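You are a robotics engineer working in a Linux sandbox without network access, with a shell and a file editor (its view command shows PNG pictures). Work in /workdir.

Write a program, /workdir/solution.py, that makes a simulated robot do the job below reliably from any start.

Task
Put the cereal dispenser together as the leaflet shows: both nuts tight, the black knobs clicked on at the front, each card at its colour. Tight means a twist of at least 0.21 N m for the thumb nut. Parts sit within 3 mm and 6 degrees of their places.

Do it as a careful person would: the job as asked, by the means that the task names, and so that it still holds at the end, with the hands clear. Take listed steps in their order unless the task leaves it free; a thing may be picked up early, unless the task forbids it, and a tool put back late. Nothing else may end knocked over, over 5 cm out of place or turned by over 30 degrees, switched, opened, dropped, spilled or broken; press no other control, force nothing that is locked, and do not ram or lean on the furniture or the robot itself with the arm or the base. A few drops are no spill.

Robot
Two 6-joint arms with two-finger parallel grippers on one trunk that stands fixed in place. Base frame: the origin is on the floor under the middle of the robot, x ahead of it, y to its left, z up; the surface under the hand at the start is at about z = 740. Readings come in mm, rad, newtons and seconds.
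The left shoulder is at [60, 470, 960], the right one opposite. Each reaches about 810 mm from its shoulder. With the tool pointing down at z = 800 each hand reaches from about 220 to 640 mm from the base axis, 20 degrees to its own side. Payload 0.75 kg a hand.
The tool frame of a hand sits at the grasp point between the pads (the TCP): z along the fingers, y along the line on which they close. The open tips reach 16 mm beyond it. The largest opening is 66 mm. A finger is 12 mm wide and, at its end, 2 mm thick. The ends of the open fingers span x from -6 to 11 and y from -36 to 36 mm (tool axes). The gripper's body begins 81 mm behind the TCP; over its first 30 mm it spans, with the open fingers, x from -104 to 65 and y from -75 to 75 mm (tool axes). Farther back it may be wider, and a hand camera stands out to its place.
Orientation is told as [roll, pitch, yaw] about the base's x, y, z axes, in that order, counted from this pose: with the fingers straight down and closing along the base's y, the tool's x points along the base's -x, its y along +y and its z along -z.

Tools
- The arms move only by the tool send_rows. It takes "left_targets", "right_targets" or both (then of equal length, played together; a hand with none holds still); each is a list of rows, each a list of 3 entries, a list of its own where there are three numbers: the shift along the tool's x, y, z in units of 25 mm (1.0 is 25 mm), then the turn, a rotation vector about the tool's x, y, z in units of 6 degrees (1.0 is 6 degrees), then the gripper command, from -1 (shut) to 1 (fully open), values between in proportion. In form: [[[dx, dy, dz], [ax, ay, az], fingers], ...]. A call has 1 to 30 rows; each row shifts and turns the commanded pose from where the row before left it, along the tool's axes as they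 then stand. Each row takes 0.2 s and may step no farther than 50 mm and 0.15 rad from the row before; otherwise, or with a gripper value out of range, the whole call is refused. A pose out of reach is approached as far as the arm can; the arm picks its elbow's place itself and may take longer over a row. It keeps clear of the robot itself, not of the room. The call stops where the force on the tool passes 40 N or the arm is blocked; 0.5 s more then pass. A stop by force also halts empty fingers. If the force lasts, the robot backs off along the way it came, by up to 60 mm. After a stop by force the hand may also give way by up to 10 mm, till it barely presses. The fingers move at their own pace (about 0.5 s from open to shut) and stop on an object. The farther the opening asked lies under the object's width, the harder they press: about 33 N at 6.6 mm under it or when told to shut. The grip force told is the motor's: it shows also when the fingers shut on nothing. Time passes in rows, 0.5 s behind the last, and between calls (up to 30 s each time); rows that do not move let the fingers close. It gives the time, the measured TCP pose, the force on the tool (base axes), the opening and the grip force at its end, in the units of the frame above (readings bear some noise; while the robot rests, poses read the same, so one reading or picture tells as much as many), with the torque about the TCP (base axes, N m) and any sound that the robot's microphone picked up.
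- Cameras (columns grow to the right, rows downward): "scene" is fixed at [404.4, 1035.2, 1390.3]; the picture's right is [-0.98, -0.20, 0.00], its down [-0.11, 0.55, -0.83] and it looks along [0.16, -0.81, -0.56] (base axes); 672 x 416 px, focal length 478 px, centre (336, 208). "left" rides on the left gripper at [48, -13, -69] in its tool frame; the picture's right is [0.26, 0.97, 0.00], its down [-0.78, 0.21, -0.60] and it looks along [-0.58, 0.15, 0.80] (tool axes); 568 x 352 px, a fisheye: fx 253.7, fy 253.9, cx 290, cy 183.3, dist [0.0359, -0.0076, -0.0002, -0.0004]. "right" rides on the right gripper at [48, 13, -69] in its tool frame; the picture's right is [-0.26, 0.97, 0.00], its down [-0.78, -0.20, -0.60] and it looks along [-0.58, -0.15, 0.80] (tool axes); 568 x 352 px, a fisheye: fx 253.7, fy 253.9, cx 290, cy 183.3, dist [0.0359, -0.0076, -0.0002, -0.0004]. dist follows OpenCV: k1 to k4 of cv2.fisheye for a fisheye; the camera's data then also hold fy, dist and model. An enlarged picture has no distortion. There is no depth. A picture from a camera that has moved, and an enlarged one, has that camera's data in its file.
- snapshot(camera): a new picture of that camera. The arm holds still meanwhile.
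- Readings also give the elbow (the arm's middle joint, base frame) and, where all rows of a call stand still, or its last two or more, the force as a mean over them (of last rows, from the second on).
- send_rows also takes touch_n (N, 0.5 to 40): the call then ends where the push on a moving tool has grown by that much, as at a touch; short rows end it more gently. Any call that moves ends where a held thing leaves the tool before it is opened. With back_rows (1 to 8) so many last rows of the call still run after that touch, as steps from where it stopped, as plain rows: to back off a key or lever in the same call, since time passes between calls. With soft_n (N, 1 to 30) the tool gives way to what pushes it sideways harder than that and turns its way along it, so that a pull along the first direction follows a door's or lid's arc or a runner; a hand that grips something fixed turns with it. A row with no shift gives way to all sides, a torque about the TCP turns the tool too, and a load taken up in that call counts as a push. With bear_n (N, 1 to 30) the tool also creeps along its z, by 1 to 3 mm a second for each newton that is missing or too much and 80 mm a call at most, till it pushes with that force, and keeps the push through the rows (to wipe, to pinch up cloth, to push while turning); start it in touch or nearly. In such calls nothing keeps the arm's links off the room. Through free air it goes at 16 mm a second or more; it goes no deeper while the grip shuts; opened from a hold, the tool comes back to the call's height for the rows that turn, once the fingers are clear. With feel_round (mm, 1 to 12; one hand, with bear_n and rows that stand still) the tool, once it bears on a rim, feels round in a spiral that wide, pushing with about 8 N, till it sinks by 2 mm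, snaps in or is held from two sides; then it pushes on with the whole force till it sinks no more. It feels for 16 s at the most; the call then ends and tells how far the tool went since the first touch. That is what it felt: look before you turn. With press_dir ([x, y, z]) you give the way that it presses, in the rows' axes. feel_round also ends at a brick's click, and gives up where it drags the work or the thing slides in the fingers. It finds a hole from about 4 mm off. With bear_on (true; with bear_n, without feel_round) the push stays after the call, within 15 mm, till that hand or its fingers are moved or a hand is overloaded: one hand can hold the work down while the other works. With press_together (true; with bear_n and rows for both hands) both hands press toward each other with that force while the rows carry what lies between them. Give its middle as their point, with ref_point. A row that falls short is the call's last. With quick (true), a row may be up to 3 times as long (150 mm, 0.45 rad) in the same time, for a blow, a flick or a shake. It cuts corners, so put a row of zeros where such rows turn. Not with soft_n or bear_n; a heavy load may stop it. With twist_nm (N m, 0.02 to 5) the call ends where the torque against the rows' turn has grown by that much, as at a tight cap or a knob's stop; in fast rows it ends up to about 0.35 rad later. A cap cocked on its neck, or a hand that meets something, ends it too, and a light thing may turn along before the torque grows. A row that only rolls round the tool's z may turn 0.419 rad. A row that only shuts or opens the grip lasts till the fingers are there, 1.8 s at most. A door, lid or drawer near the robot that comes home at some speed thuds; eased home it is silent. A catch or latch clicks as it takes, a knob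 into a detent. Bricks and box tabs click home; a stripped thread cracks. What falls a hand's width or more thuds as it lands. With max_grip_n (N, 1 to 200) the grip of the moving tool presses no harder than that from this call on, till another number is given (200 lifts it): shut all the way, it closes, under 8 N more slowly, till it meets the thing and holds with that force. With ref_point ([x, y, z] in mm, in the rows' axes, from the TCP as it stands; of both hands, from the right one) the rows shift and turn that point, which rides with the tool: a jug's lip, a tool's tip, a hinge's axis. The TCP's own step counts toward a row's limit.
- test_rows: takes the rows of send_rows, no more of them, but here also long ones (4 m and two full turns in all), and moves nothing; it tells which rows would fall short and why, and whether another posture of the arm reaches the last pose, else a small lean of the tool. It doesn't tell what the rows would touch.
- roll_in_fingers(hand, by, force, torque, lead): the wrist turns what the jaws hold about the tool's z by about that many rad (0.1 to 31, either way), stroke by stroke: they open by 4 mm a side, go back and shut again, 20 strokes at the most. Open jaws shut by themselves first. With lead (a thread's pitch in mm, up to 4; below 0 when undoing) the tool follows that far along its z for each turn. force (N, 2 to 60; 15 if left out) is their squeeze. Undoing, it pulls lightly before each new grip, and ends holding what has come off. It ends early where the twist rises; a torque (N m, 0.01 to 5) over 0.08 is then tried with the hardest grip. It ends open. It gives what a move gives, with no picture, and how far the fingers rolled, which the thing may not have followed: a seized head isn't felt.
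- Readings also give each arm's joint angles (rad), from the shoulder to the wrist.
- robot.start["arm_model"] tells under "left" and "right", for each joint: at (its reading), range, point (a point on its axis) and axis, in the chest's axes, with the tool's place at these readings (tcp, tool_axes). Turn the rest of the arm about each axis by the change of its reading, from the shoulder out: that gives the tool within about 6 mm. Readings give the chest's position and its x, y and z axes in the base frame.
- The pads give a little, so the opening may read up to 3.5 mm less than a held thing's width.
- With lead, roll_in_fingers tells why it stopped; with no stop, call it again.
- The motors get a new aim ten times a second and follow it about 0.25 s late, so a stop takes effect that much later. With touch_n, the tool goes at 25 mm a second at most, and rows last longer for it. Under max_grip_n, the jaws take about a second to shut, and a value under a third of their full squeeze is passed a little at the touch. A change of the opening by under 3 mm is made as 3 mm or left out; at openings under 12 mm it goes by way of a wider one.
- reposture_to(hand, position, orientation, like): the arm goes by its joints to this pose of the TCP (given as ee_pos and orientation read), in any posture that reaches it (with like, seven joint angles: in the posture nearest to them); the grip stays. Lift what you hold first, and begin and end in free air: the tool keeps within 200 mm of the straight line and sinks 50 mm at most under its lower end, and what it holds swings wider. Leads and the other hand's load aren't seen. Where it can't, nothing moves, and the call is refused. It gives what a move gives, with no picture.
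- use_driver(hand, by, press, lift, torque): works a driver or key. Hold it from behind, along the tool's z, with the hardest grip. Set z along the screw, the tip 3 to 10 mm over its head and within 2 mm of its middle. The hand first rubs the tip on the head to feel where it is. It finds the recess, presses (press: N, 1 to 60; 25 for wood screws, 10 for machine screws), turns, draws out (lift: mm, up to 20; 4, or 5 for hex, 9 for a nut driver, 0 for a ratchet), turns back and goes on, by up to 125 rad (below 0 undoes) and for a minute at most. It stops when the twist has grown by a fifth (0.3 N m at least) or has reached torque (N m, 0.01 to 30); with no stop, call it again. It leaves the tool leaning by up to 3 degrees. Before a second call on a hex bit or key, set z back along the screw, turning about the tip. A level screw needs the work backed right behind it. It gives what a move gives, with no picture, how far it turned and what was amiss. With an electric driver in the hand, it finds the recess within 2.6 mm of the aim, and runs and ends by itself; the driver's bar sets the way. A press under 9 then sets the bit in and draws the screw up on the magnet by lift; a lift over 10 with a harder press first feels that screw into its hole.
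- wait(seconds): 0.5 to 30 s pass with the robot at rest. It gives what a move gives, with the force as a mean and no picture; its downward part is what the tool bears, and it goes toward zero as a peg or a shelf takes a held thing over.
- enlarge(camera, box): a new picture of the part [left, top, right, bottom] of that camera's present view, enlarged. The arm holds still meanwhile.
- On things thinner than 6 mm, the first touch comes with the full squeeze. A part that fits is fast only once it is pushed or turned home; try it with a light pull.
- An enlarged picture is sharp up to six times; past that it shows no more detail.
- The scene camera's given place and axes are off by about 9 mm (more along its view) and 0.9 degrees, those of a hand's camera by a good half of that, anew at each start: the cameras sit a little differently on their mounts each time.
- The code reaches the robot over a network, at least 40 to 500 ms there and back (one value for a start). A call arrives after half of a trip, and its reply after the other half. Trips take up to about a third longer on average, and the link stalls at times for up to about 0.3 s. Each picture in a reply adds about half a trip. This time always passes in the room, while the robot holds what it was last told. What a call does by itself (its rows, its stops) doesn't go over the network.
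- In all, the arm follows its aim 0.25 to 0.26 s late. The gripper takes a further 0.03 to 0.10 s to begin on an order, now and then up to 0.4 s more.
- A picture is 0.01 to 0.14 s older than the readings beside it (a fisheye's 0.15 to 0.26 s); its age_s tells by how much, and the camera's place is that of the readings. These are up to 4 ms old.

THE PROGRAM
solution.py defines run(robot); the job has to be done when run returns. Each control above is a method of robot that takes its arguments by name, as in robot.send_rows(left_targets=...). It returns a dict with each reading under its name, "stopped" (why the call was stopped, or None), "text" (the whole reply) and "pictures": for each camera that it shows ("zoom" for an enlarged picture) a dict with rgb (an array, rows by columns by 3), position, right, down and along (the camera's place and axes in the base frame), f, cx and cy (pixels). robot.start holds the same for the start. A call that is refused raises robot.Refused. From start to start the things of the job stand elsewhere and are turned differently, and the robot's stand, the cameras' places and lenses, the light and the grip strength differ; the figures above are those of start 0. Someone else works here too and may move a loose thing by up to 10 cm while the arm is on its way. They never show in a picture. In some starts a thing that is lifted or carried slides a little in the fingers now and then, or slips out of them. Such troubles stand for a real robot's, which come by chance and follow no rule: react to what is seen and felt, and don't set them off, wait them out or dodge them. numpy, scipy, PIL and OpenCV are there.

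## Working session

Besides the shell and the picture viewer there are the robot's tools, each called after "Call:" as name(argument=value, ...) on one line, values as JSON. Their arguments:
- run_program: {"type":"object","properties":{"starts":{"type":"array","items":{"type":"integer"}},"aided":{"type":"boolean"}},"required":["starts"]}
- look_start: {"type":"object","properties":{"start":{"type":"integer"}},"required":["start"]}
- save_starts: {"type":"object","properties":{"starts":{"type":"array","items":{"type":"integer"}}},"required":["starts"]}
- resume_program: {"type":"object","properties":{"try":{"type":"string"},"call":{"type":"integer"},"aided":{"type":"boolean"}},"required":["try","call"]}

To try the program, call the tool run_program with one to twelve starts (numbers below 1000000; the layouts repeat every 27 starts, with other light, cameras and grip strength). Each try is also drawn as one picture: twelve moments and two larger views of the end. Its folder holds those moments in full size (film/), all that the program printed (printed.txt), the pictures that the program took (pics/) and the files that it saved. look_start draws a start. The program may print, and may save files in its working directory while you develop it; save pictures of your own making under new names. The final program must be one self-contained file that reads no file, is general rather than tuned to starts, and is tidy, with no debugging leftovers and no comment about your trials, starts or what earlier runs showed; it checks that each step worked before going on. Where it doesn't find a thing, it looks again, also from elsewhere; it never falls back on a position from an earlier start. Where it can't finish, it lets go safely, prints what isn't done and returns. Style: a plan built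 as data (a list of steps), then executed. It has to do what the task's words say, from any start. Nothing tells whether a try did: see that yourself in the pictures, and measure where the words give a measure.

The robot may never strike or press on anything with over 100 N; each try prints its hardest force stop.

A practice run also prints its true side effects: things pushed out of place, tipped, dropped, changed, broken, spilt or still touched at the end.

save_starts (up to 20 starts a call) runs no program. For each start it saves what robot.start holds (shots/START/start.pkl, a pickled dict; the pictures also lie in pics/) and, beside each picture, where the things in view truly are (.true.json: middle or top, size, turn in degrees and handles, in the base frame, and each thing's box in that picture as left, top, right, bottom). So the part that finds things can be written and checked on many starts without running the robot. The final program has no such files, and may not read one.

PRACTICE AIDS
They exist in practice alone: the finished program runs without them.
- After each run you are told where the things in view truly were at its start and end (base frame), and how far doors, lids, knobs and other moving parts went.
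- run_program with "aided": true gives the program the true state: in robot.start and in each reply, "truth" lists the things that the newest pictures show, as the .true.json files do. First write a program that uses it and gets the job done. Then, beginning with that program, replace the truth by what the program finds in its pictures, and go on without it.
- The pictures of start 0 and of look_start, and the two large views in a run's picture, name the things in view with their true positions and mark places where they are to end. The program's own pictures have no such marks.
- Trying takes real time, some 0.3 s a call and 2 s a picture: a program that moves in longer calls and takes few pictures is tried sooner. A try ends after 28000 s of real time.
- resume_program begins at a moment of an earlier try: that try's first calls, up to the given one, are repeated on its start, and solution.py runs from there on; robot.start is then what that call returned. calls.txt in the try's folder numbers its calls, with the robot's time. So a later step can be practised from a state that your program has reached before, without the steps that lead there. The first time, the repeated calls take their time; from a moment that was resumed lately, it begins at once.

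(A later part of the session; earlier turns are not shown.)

View /tmp/a.jpg

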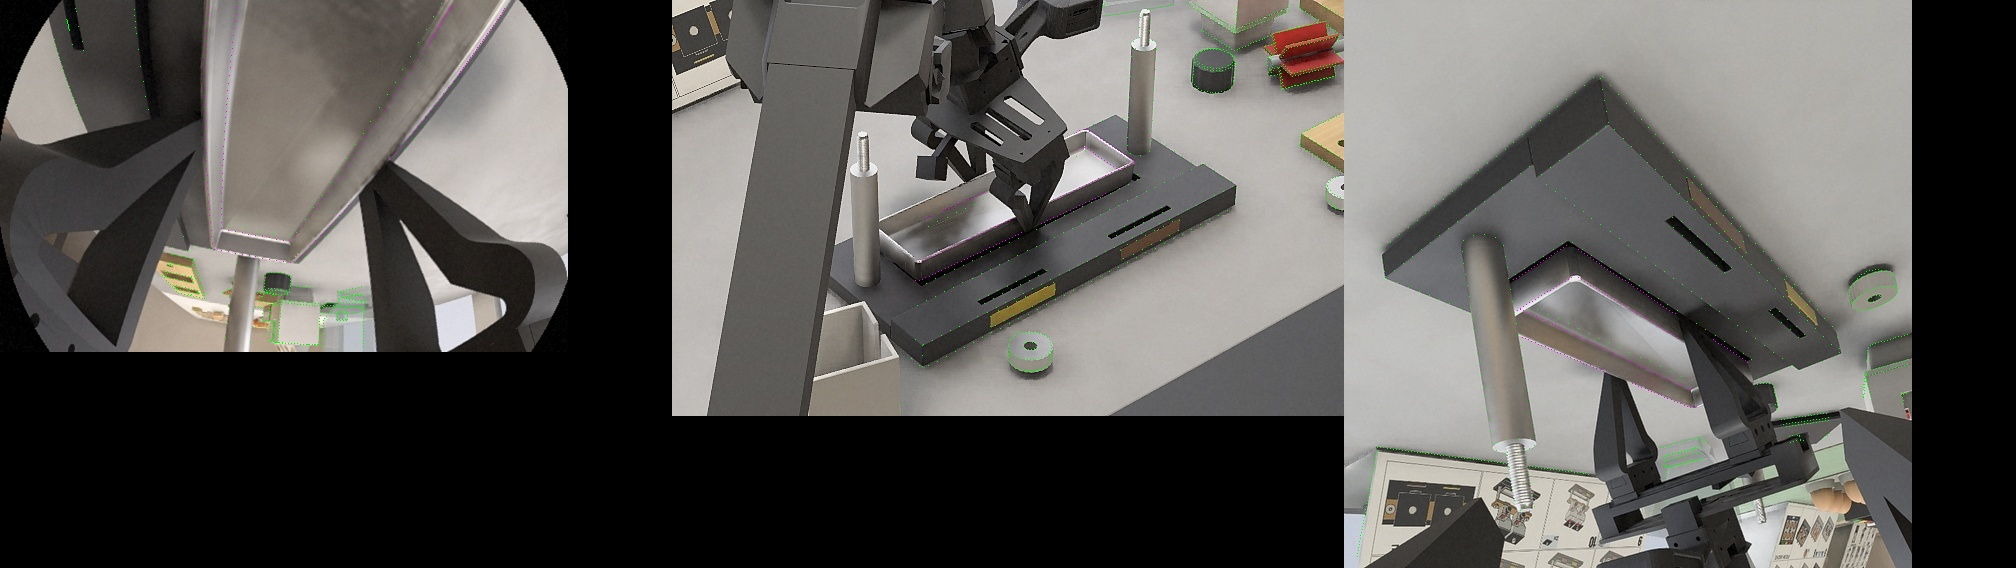

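```bash
cd /workdir; wc -l src/*.py; ls runs | tail -8; W=200 dev/sl 034_start49 0 100000 | tail -80
```

```text
   127 src/a_geometry.py
   127 src/b_shapes.py
   214 src/c_parts.py
   258 src/d_vision.py
   316 src/e_arm.py
   184 src/f_world.py
   187 src/g_room.py
   344 src/h_looks.py
   229 src/i_grips.py
   311 src/j_moves.py
   168 src/k_stand.py
    79 src/l_nuts.py
   121 src/m_knobs.py
   199 src/n_steps.py
  2864 total
033_start24
033_start47
034_start21
034_start35
034_start37
034_start41
034_start47
034_start49
[946 1376s] check fit wheel [-0.6 1.6 52.25 -0.01 0. -0.21]
[952 1384s] poised [-1.66 0.69] 1.0 [-2.66 0.59 50.82 0.16 0. 0.26]
[953 1385s] lowered [-3.05 0.19 37.37 -0.52 -0. 0.36] [-5.9 -14.8 -0.6]
[954 1387s] sink 30.4 [-1.71 0.54 33.19 0.1 0. -0.22] [11.7 29.1 1.1]
[955 1389s] sink 26.2 [-1.23 0.95 32.45 0.36 0. -0.14] [10.5 27.4 3.1]
[956 1390s] sink 25.4 [0.52 -0.76 16.86 -0.34 -0. -0.1 ] [-1.6 -4.8 2.6]
[957 1392s] sink 9.9 [-0.94 -0.27 7.89 -0.02 -0. -0.05] [-10. -20.3 3. ]
[958 1393s] sink 0.9 [-1.65 0.7 7.67 0.52 0. -0.07] [1.4 4.8 11.5]
[959 1394s] sink 0.7 [-1.81 0.81 7.8 0.76 -0. -0.04] [-2.4 0.1 12.5]
[966 1405s] poised [0.8 -1.72] 0.9 [0.69 -0.96 49.02 0.28 0. -0.24]
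[967 1406s] lowered [1.28 -1.8 40.62 -0.34 -0. -0.26] [1.7 6.6 4.9]
[968 1408s] sink 33.6 [0.34 -1.34 32.84 -0.35 -0. -0.19] [11.3 29.7 -0.2]
[969 1409s] sink 25.8 [0.74 0.03 27.45 -0.28 0. -0.19] [11.2 28. 0.7]
[970 1410s] sink 20.4 [1.03 -0.89 22.73 -0.12 -0. -0.28] [7.9 17.2 -1.4]
[971 1412s] sink 15.7 [0.52 -0.85 21. -0.02 0. -0.24] [11.2 24.4 0.2]
[972 1413s] sink 14.0 [0.2 -0.77 21.1 0.01 0. -0.26] [9.8 21.7 -0.1]
[973 1415s] sink 14.1 [1.47 -1.39 8.35 -0.05 -0. 0.07] [-6. -15. 3.2]
[974 1416s] sink 1.3 [-0.04 -0.19 7.63 0.56 0. -0.19] [0.9 5.6 10. ]
[975 1418s] sink 0.6 [-0.73 0.49 7.19 0.82 0. -0.18] [-6.8 -12.2 9.4]
[982 1428s] poised [0.59 1.9 ] 0.3 [0.67 1.97 51.4 0.43 0. 0.15]
[983 1429s] lowered [0.05 4. 49.13 0.89 -0. 0.24] [-7.1 -17.2 2.4]
[984 1430s] lowered [-0.42 6.85 48.85 1.4 -0. 0.1 ] [-10.3 -24. 1. ]
[987 1432s] in hand wheel [-0.3 -0. -0.5 -2. 0.7 2.3] [0.6 0.71 0.61]
[987 1432s] check fit wheel [-1.73 8.06 56.07 1.92 0. 0.2 ]
[990 1434s] in hand wheel [-0.3 -0. -0.5 -1.9 0.8 2.3] [0.54 0.67 0.6 ]
[990 1434s] check fit wheel [0.22 -0.32 51.05 -0.38 -0. -0.11]
[996 1441s] poised [-1.8 -1.04] 0.6 [-2.36 -0.58 51.75 -0.1 0. 0.12]
[997 1443s] lowered [-1.37 -0.98 38.67 -0.77 -0. 0.24] [-8.4 -21.2 -2.3]
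[998 1444s] sink 31.7 [0.46 -0.74 29.98 -0.11 -0. 0.13] [11.5 29.2 -0.4]
[999 1446s] sink 23.0 [1.53 -1.83 17.6 -0.45 -0. 0.21] [2.8 7.7 4. ]
[1000 1447s] sink 10.6 [-0.67 -0.12 9.29 -0.03 0. -0.16] [-4.7 -11.1 1.2]
[1001 1448s] sink 2.3 [-1.42 1.14 7.54 1.02 0. 0.08] [5.9 17.1 12.7]
[1002 1450s] sink 0.5 [-1.81 1.36 7.36 0.54 0. 0.08] [-12.7 -25.5 3.8]
[1003 1452s] sink 0.4 [-1.64 1.48 7.39 0.76 0. 0.05] [2.5 14.4 14.8]
[1008 1459s] poised [2.11 -0.46] 0.4 [2.23 -0.62 51.59 -0.09 0. 0.1 ]
[1009 1460s] lowered [3.1 -0.83 42.79 -0.28 -0. 0.05] [0.7 3.8 3.7]
[1010 1462s] sink 35.8 [2.68 -0.95 33.3 -0.15 -0. 0.16] [2.7 8.5 6.4]
[1011 1463s] sink 26.3 [2.21 -1.37 23.13 -0.19 -0. 0.28] [1.7 5.4 4. ]
[1012 1465s] sink 16.1 [2.2 -2.08 10.98 -0.45 -0. 0.29] [-5.1 -10.5 2.1]
[1013 1466s] sink 4.0 [0.53 0.08 7.03 0.43 0. -0.05] [-3.5 -3.8 6.6]
[1014 1467s] sink 0.0 [0.44 1.05 6.69 0.93 0. -0.11] [-4.5 -6. 8.6]
[1015 1469s] sink -0.3 [0.31 1.28 6.78 1.06 0. -0.1 ] [1. 5.6 10.9]
[1017 1473s] poised [-1.29 1.84] 0.3 [-1.36 1.73 52.16 0.37 0. -0.04]
[1018 1474s] lowered [-0.93 1.64 41.1 0.04 0. -0.17] [-2. -5.1 2.2]
[1019 1476s] sink 34.1 [1.47 0.13 34.84 -0.1 -0. 0.08] [3.7 8.4 -3.3]
[1020 1478s] sink 27.8 [0.5 0.75 28.04 -0.03 -0. -0.09] [-10.9 -24.1 -0.7]
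[1021 1479s] sink 21.0 [1.52 -0.1 17.38 -0.35 -0. -0.29] [2.8 4.5 5.1]
[1022 1480s] sink 10.4 [1.6 0.07 7.65 -0.2 -0. -0.22] [-9.3 -17.7 2.8]
[1023 1482s] sink 0.7 [-0.45 1.46 7.26 0.54 0. -0.05] [1.5 8.4 10.4]
[1024 1483s] sink 0.3 [-0.9 1.5 7.25 0.71 0. -0.05] [-11.4 -20.2 8.5]
[1027 1486s] in hand wheel [-0.5 -0. -0.6 -2.2 0.6 2.4] [0.53 0.62 0.58]
[1027 1486s] check fit wheel [0.01 1.72 53.51 0.04 0. 0.26]
[1030 1491s] poised [-0.3 -2.3] 0.4 [-0.32 -2.18 55.94 0.13 0. 0.06]
[1031 1492s] lowered [-1.71 -1.89 49.07 -0.1 -0. 0.21] [-10.3 -24.1 1.7]
[1032 1493s] lowered [-2.82 -1.43 49.3 0. -0. 0.22] [-11. -24.1 1.2]
[1039 1501s] poised [1.83 1.55] 0.9 [0.89 2.17 59.87 -0.21 0. -0.21]
[1040 1502s] lowered [0.26 2.09 41.39 -0.93 -0. 0.06] [-10.3 -25.5 -3.3]
[1041 1504s] sink 34.4 [1.08 -0.27 34.43 -0.15 0. -0.17] [12.9 28.8 0.2]
[1042 1506s] sink 27.4 [1.72 -1.33 20.31 -0.46 -0. -0.35] [-6.2 -14.8 0.6]
[1043 1507s] sink 13.3 [2.69 -1.11 8.09 -0.18 -0. -0.24] [0.2 5.1 4.8]
[1044 1508s] sink 1.1 [0.06 1.39 7.18 0.48 0. -0.28] [-4.6 -8.6 4. ]
[1045 1510s] sink 0.2 [-0.68 2.33 7.23 0.63 0. -0.03] [-0.9 0.2 6.7]
[1045 1510s] TROUBLE second wheel in its chute a pose is out of reach
[1047 1512s] ways wheel 1 (2.1, 'right', 50, ([434., 67.])) None
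[1047 1512s] TROUBLE second wheel in its chute a pose is out of reach
[1049 1514s] ways wheel 1 (2.1, 'right', 50, ([434., 67.])) None
[1049 1514s] TROUBLE second wheel in its chute a pose is out of reach
[1051 1516s] ways wheel 1 (2.1, 'right', 50, ([434., 67.])) None
[1051 1516s] TROUBLE second wheel in its chute a pose is out of reach
[1053 1519s] ways wheel 1 (2.1, 'right', 50, ([434., 67.])) None
[1053 1519s] TROUBLE second wheel in its chute a pose is out of reach
[1055 1521s] ways wheel 1 (2.1, 'right', 50, ([434., 67.])) None
[1055 1521s] TROUBLE second wheel in its chute a pose is out of reach
[1057 1523s] ways wheel 1 (2.1, 'right', 50, ([434., 67.])) None
[1057 1523s] TROUBLE second wheel in its chute a pose is out of reach
[1059 1525s] ways wheel 1 (2.1, 'right', 50, ([434., 67.])) None
[1059 1525s] TROUBLE second wheel in its chute a pose is out of reach
[1059 1525s] FAILED 14 second wheel in its chute
[1059 1525s] END bri[446,10,105,93] sta[427,9,0,-87] lid[472,334,0,60] rac[479,-428,0,-98] whe[439,-53,128,-88] lid[635,-482,0,73] chu[449,-48,93,92] chu[443,68,93,93] whe[437,69,135,-87] pan[447,10,7
[1063 1525s] FINAL board[0,20,111]0/0 chute[-59,20,136]0/2 chute[58,21,135]0/0 hopper[-225,197,49]-2/0 hopper[338,186,49]9/0 pan[-1,20,16]0/0 lid[-323,60,16]-32/0 lid[497,190,16]-20/0 card[-58,-55,29]
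```

```bash
cd /workdir; cat src/j_moves.py
```

```text
# ------------------------------------------------------------------------------------------------
# Taking and putting.
# ------------------------------------------------------------------------------------------------

SEEN = 0.33         # the match from which a thing counts as seen where it is believed to be


class Moved(Trouble):
    """A thing was not where it was believed to be, and has been found again."""


def make_sure_of(w, thing):
    """Look from elsewhere for a thing that wasn't seen, and raise Moved unless it is where it was."""
    before = thing.T
    find_again(w, thing, thing.middle)
    length, turn = apart(before, thing.T)
    if max(length, turn * thing.kind.shape.radius) > 8:
        raise Moved(f"the {thing.kind.name} has been moved")


def pad_pose(arm):
    return arm.T @ pose(PAD)


def approach(w, arm, thing, grip):
    """Come over the thing, make sure of where it is, come down round it and close the fingers."""
    make_room(w, arm, [arm.solve(thing.T @ grip.before)])
    over = shifted(thing.T @ grip.before, grip.lift * UP)
    travel(w, arm, over, grip.opening)
    anchor = thing.parent if thing.kind is CARD and thing.parent else thing
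    steady(w, arm, [anchor])
    if anchor.parent is None:
        w.loosen(anchor, 1.5 * ON_TABLE[0], 80 / anchor.kind.shape.radius * ON_TABLE[1])
    point = apply(thing.T, (apply(grip.pose, PAD)[0] / 2, 0, 10)) if thing.kind is STAND else thing.middle
    matches, views = observe(w, list(dict.fromkeys([anchor, thing])), point, thing.kind.shape.radius + 10, [arm, None])
    if matches[0] < SEEN:
        make_sure_of(w, anchor)
        travel(w, arm, over, grip.opening)
    elif thing.kind.shape.marks and thing.parent is None:
        T = right_way_round([w.recall(view) for view in views], thing.kind, thing.T, w.bodies([thing]))
        if apart(T, thing.T)[1] > 1:
            w.rest(thing, T, 1, 1)
            raise Moved(f"the {thing.kind.name} stands the other way round")
    T = thing.T @ grip.before
    slide(arm, shifted(T, (grip.lift - 19) * UP), 80)
    arm.settle(shifted(T, (grip.lift - 19) * UP), 1.2, tries=2)
    slide(arm, shifted(T, 1.5 * UP), 50, learn=False)
    if arm.T[2, 3] - T[2, 3] > 6.5:
        raise Trouble(f"the fingers didn't get down round the {thing.kind.name}")
    miss = arm.settle(T, 0.8, PAD, tries=2)
    width = arm.grip(0)
    note("gripped", thing.kind.name, arm.side, "tilt", grip.tilt, "miss", round(miss, 1), "width", width, "of", grip.width, arm.squeeze)  #dbg
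    if not holding(arm, grip):
        raise Trouble(f"the fingers missed the {thing.kind.name}")


def holding(arm, grip):
    return max(0.8, grip.width - 5.5) < arm.width < grip.width + 3.5


def take(w, arm, thing, grip):
    """Take the thing and lift it out of where it is."""
    if arm.held is thing:
        return
    approach(w, arm, thing, grip)
    depth = thing.seat.depth if thing.seat else 11 * (thing.kind is CARD)
    w.put(thing, arm, arm.T @ inv(grip.pose), 0.2, 0.2)
    w.loosen(thing, (1.2, 0.4, 1.2), (1.5, 2, 1.5 + apart(grip.pose, grip.before)[1] / DEG / 4), pad_pose(arm))
    arm.held, thing.grip, thing.seat = thing, grip, None
    slide(arm, shifted(arm.T, (depth + 25) * UP), 50, learn=False)
    check_hold(w, arm, [arm, None])


def check_hold(w, arm, cameras, also=(), point=None, radius=None):
    """Make sure that the thing is in the fingers, and see how it sits there."""
    thing = arm.held
    if not holding(arm, thing.grip):
        raise Trouble(f"the {thing.kind.name} has slipped out")
    w.loosen(thing, (1.5, 0.1, 1.5), (0.7, 3.5, 0.7), pad_pose(arm))
    point, radius = (thing.middle, thing.kind.shape.radius + 5) if point is None else (point, radius)
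    matches, _ = observe(w, [*also, thing], point, radius, cameras)
    note("in hand", thing.kind.name, (twist_of(thing.local @ thing.grip.pose, PAD) * [1, 1, 1, 57, 57, 57]).round(1), np.round(matches, 2))  #dbg
    return matches


def believe_seated(w, thing, T):
    seat = thing.seat
    w.put(thing, seat.base, T, (0.7 * seat.play, 0.7 * seat.play, 0.3), (0.4, 0.4, 40 * seat.play / thing.kind.shape.radius))


def let_go(w, arm, seat):
    """Open the fingers, believe the thing to be in the seat, and draw the hand away."""
    thing = arm.held
    narrow = thing.kind is WHEEL and seat.base      # deep in the chute or wide open, the fingers would wedge
    if narrow:
        slide(arm, holding_at(thing, seat, 5, offset(thing, seat)[:2] / 2), 25, learn=False)
    arm.grip(arm.width + 4 if narrow else thing.grip.opening)
    arm.held = None
    if seat.base is None:
        w.rest(thing, thing.T, 1.5, 2)
    else:
        thing.seat = seat
        believe_seated(w, thing, seat.T)
    slide(arm, shifted(arm.T, thing.grip.lift * seat.T[:3, 2]), 70, learn=False)


def set_down(w, arm, spot):
    """Stand the thing in the hand on the table."""
    thing = arm.held
    make_room(w, arm, [arm.solve(spot.T @ thing.grip.pose)])
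    travel(w, arm, spot.out(22) @ inv(thing.local))
    check_hold(w, arm, [arm])
    slide(arm, spot.out(6) @ inv(thing.local), 60)
    slide(arm, spot.out(-1.5) @ inv(thing.local), 25, learn=False)
    let_go(w, arm, spot)
    observe(w, [thing], thing.middle, thing.kind.shape.radius + 10, [arm, None])


def offset(thing, seat):
    """How the thing stands to its seat: a twist in the seat's axes. A wheel may stand at any turn."""
    if thing.kind is WHEEL:
        return twist_of(inv(seat.T) @ thing.T, HUB) * [1, 1, 1, 1, 0, 1]
    return twist_of(inv(seat.T) @ thing.T, np.zeros(3))


def check_fit(w, arm, seat, cameras):
    """See how the thing in the hand stands to its seat."""
    thing, stand = arm.held, w.of(STAND)[0]
    w.loosen(stand, 0.5 * ON_TABLE[0], 0.2 * ON_TABLE[1])
    point = apply(seat.out(seat.depth), thing.kind.shape.middle * [1, 1, 0.3])
    matches = check_hold(w, arm, cameras, list(dict.fromkeys([stand, seat.base])), point, thing.kind.shape.radius + 25)
    if max(matches[:-1]) < 0.25:
        find_again(w, stand, stand.middle)
        raise Moved("the stand has been moved")
    note("check fit", thing.kind.name, (offset(thing, seat) * [1, 1, 1, 57, 57, 57]).round(2))  #dbg
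    return offset(thing, seat)


def holding_at(thing, seat, out, aside=(0, 0)):
    """The tool's pose at which the thing in it is that far out of its seat and aside."""
    return seat.out(out) @ pose((*aside, 0)) @ inv(thing.local)


def line_up(w, arm, seat, cameras, out):
    """Hold the thing that far out of its seat, as exactly in line with it as the cameras can tell."""
    for _ in range(3):
        check_fit(w, arm, seat, cameras)
        T = holding_at(arm.held, seat, out)
        length, turn = apart(arm.T, T)
        if length < 5 and turn < 1.5 * DEG:
            break
        slide(arm, T, 40)


def sink(arm, seat):
    """Lower the thing onto its seat, and on into it if it enters. Tells how far out of its seat it ends."""
    thing, entered = arm.held, seat.depth - min(3.5, 0.65 * seat.depth)
    for _ in range(2):
        arm.lower(offset(thing, seat)[2] - entered + 2.5)
        note("lowered", (offset(thing, seat) * [1, 1, 1, 57, 57, 57]).round(2), arm.force)  #dbg
        if offset(thing, seat)[2] < entered:
            return push_in(arm, seat, offset(thing, seat)[:2] / 2)
    return offset(thing, seat)[2]


def push_in(arm, seat, aside, till=0.5):
    """Move the thing straight into its seat, bit by bit, while it goes. Tells how far out of its seat it ends."""
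    thing, held_up = arm.held, 0
    while held_up < 2:
        before = offset(thing, seat)[2]
        aim = max(till - 3.5, before - 7)
        slide(arm, holding_at(thing, seat, aim - 2 * held_up, aside), 25, learn=False)
        note("sink", round(aim, 1), (offset(thing, seat) * [1, 1, 1, 57, 57, 57]).round(2), arm.force)  #dbg
        if offset(thing, seat)[2] < till:
            break
        held_up = held_up + 1 if offset(thing, seat)[2] > before - 1.5 else 0
    return offset(thing, seat)[2]


def is_seated(seat, miss):
    return miss[2] < min(3.0, 0.5 * seat.depth) and norm(miss[:2]) < 3.5 and norm(miss[3:5]) < 3.5 * DEG


def spots(count, spacing=0.6):
    """Points that spread evenly and ever farther round the origin."""
    return [spacing * math.sqrt(k) * np.array([math.cos(2.4 * k), math.sin(2.4 * k)]) for k in range(count)]


def poise(arm, seat, spot):
    thing = arm.held
    miss = arm.poise(holding_at(thing, seat, seat.depth, spot), thing.local[:3, 3],
                     thing.kind.shape.bounds[1][:2].max() if thing.kind.period else 5)
    note("poised", spot, round(miss, 1), (offset(thing, seat) * [1, 1, 1, 57, 57, 57]).round(2))  #dbg


def peck(w, arm, seat, cameras):
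    """Bring the thing down on spots ever farther round its seat, till it goes in."""
    thing = arm.held
    for k, spot in enumerate(spots(18)):
        if k % 3 == 0:
            line_up(w, arm, seat, cameras, seat.depth + 5)
        poise(arm, seat, spot)
        if sink(arm, seat) < min(5, 0.7 * seat.depth) and is_seated(seat, check_fit(w, arm, seat, cameras)):
            return
        out = offset(thing, seat)[2]
        if out < seat.depth - 6:
            slide(arm, holding_at(thing, seat, seat.depth + 5, offset(thing, seat)[:2]), 25, learn=False)
        else:
            arm.lower(out - seat.depth - 5, learn=True)
    raise Trouble(f"the {thing.kind.name} didn't go into its place")


def bring_over(w, arm, seat):
    """Carry the thing in the hand over its seat, and have the other hand watch. Gives the cameras to look with."""
    thing = arm.held
    travel(w, arm, holding_at(thing, seat, seat.depth + 18))
    watching = watch(w, w.other(arm), seat.out(seat.depth)[:3, 3], arm.solve(seat.T @ thing.grip.pose))
    return [arm, None] + [w.other(arm)] * watching


def confirm(w, arm, thing, cameras):
    """See that the thing that was let go sits in its seat. If it doesn't, learn where it is and raise Trouble."""
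    seat, stand, radius = thing.seat, w.of(STAND)[0], thing.kind.shape.radius
    for slack in (1.5, 5.0, 5.0):
        w.put(thing, seat.base, seat.T, slack, 40 * slack / radius)
        if thing.kind is WHEEL:
            w.loosen(thing, 0, 15 * FORWARD, thing.T @ pose(HUB))
        w.loosen(stand, slack / 3 * ON_TABLE[0], slack / 8 * ON_TABLE[1])
        match = observe(w, list(dict.fromkeys([stand, seat.base, thing])), thing.middle, radius + 15 * slack, cameras)[0][-1]
        miss = offset(thing, seat)
        note("placed", thing.kind.name, (miss * [1, 1, 1, 57, 57, 57]).round(2), round(match, 2))  #dbg
        if match >= SEEN and (thing.kind is KNOB or is_seated(seat, miss * [1, 1, 1 - 0.4 * (thing.kind is NUT), 1, 1, 1])):
            believe_seated(w, thing, blend(seat.T, thing.T, 1.0 if thing.kind is WHEEL else 0.5))
            thing.done = True
            return
        if slack < 2:
            watch(w, arm, thing.middle)
    if match < SEEN:
        with contextlib.suppress(Trouble):
            find_again(w, thing, thing.middle)
    if match < SEEN and thing.seat:     # it was seen seated in the hand, and lies nowhere else
        believe_seated(w, thing, seat.T)
        thing.missing, thing.done = False, True
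        return
    raise Trouble(f"the {thing.kind.name} doesn't sit in its place")


def insert(w, arm, seat):
    """Put the thing in the hand into its seat."""
    thing = arm.held
    cameras = bring_over(w, arm, seat)
    peck(w, arm, seat, cameras)
    let_go(w, arm, seat)
    confirm(w, arm, thing, cameras)


def free_up(w, thing, keep_out=()):
    """The ways of taking the thing. If there is none, neighbours that keep the hands from it are set aside first."""
    if not can_take(w, thing):
        near = loose_near(w, thing, 150)[:5]
        group = next((group for count in (1, 2) for group in itertools.combinations(near, count) if can_take(w, thing, group)), ())
        note("free up", thing.kind.name, [other.kind.name for other in group])  #dbg
        for other in group:
            set_aside(w, other, [*keep_out, circle(thing.middle, thing.kind.shape.radius + 70)[:, :2]])
    return holds(w, thing)


def set_aside(w, thing, keep_out, spared=()):
    """Put the thing down outside these polygons; smaller ones may have to make way. Tells whether there was a place."""
    lesser = [other for other in loose_near(w, thing, math.inf)
              if other.kind.shape.radius < thing.kind.shape.radius and other not in spared and thing.parent is None]
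    ways = holds(w, thing)
    direct = way_aside(w, thing, ways, keep_out, lesser=lesser)
    way = direct or way_aside(w, thing, easy_holds(w, thing), keep_out, lesser=lesser)
    note("aside", thing.kind.name, way and (round(way[0], 1), way[1].side, way[2].tilt, way[3].T[:2, 3].round(), [t.kind.name for t in way[4]], bool(direct)))  #dbg
    if not ways or not way:
        return False
    _, arm, grip, spot, first = way
    if first:
        for other in first:
            set_aside(w, other, [*keep_out, thing.kind.footprint(spot.T)], spared)
        return set_aside(w, thing, keep_out, [*spared, *first])
    if direct:
        take(w, arm, thing, grip)
    elif way_aside(w, thing, ways, seat=spot):
        arm, spot = fetch(w, thing, spot)
    else:
        return False
    set_down(w, arm, spot)
    return True


def fetch(w, thing, seat):
    """Get the thing into a hand in a grip that serves the seat, by way of the table if need be."""
    for _ in range(4):
        ways = free_up(w, thing)
        if not ways:
            raise Trouble(f"the {thing.kind.name} is out of reach")
        direct = next(iter(seating_ways(w, thing, ways[:120], seat)), None)
        aside = None if direct and (direct[0] < 5 or thing.kind is CARD) else way_aside(w, thing, ways, seat=seat)
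        note("ways", thing.kind.name, len(ways), *[way and (round(way[0], 1), way[1].side, way[2].tilt, way[3].T[:2, 3].round()) for way in (direct, aside)])  #dbg
        if direct and (aside is None or direct[0] < aside[0] + 0.5):
            _, arm, grip, seat = direct
            take(w, arm, thing, grip)
            return arm, seat
        aside = aside or way_aside(w, thing, ways)
        if aside is None:
            break
        take(w, aside[1], thing, aside[2])
        set_down(w, aside[1], aside[3])
    raise Trouble(f"no grip on the {thing.kind.name} serves its place")
```

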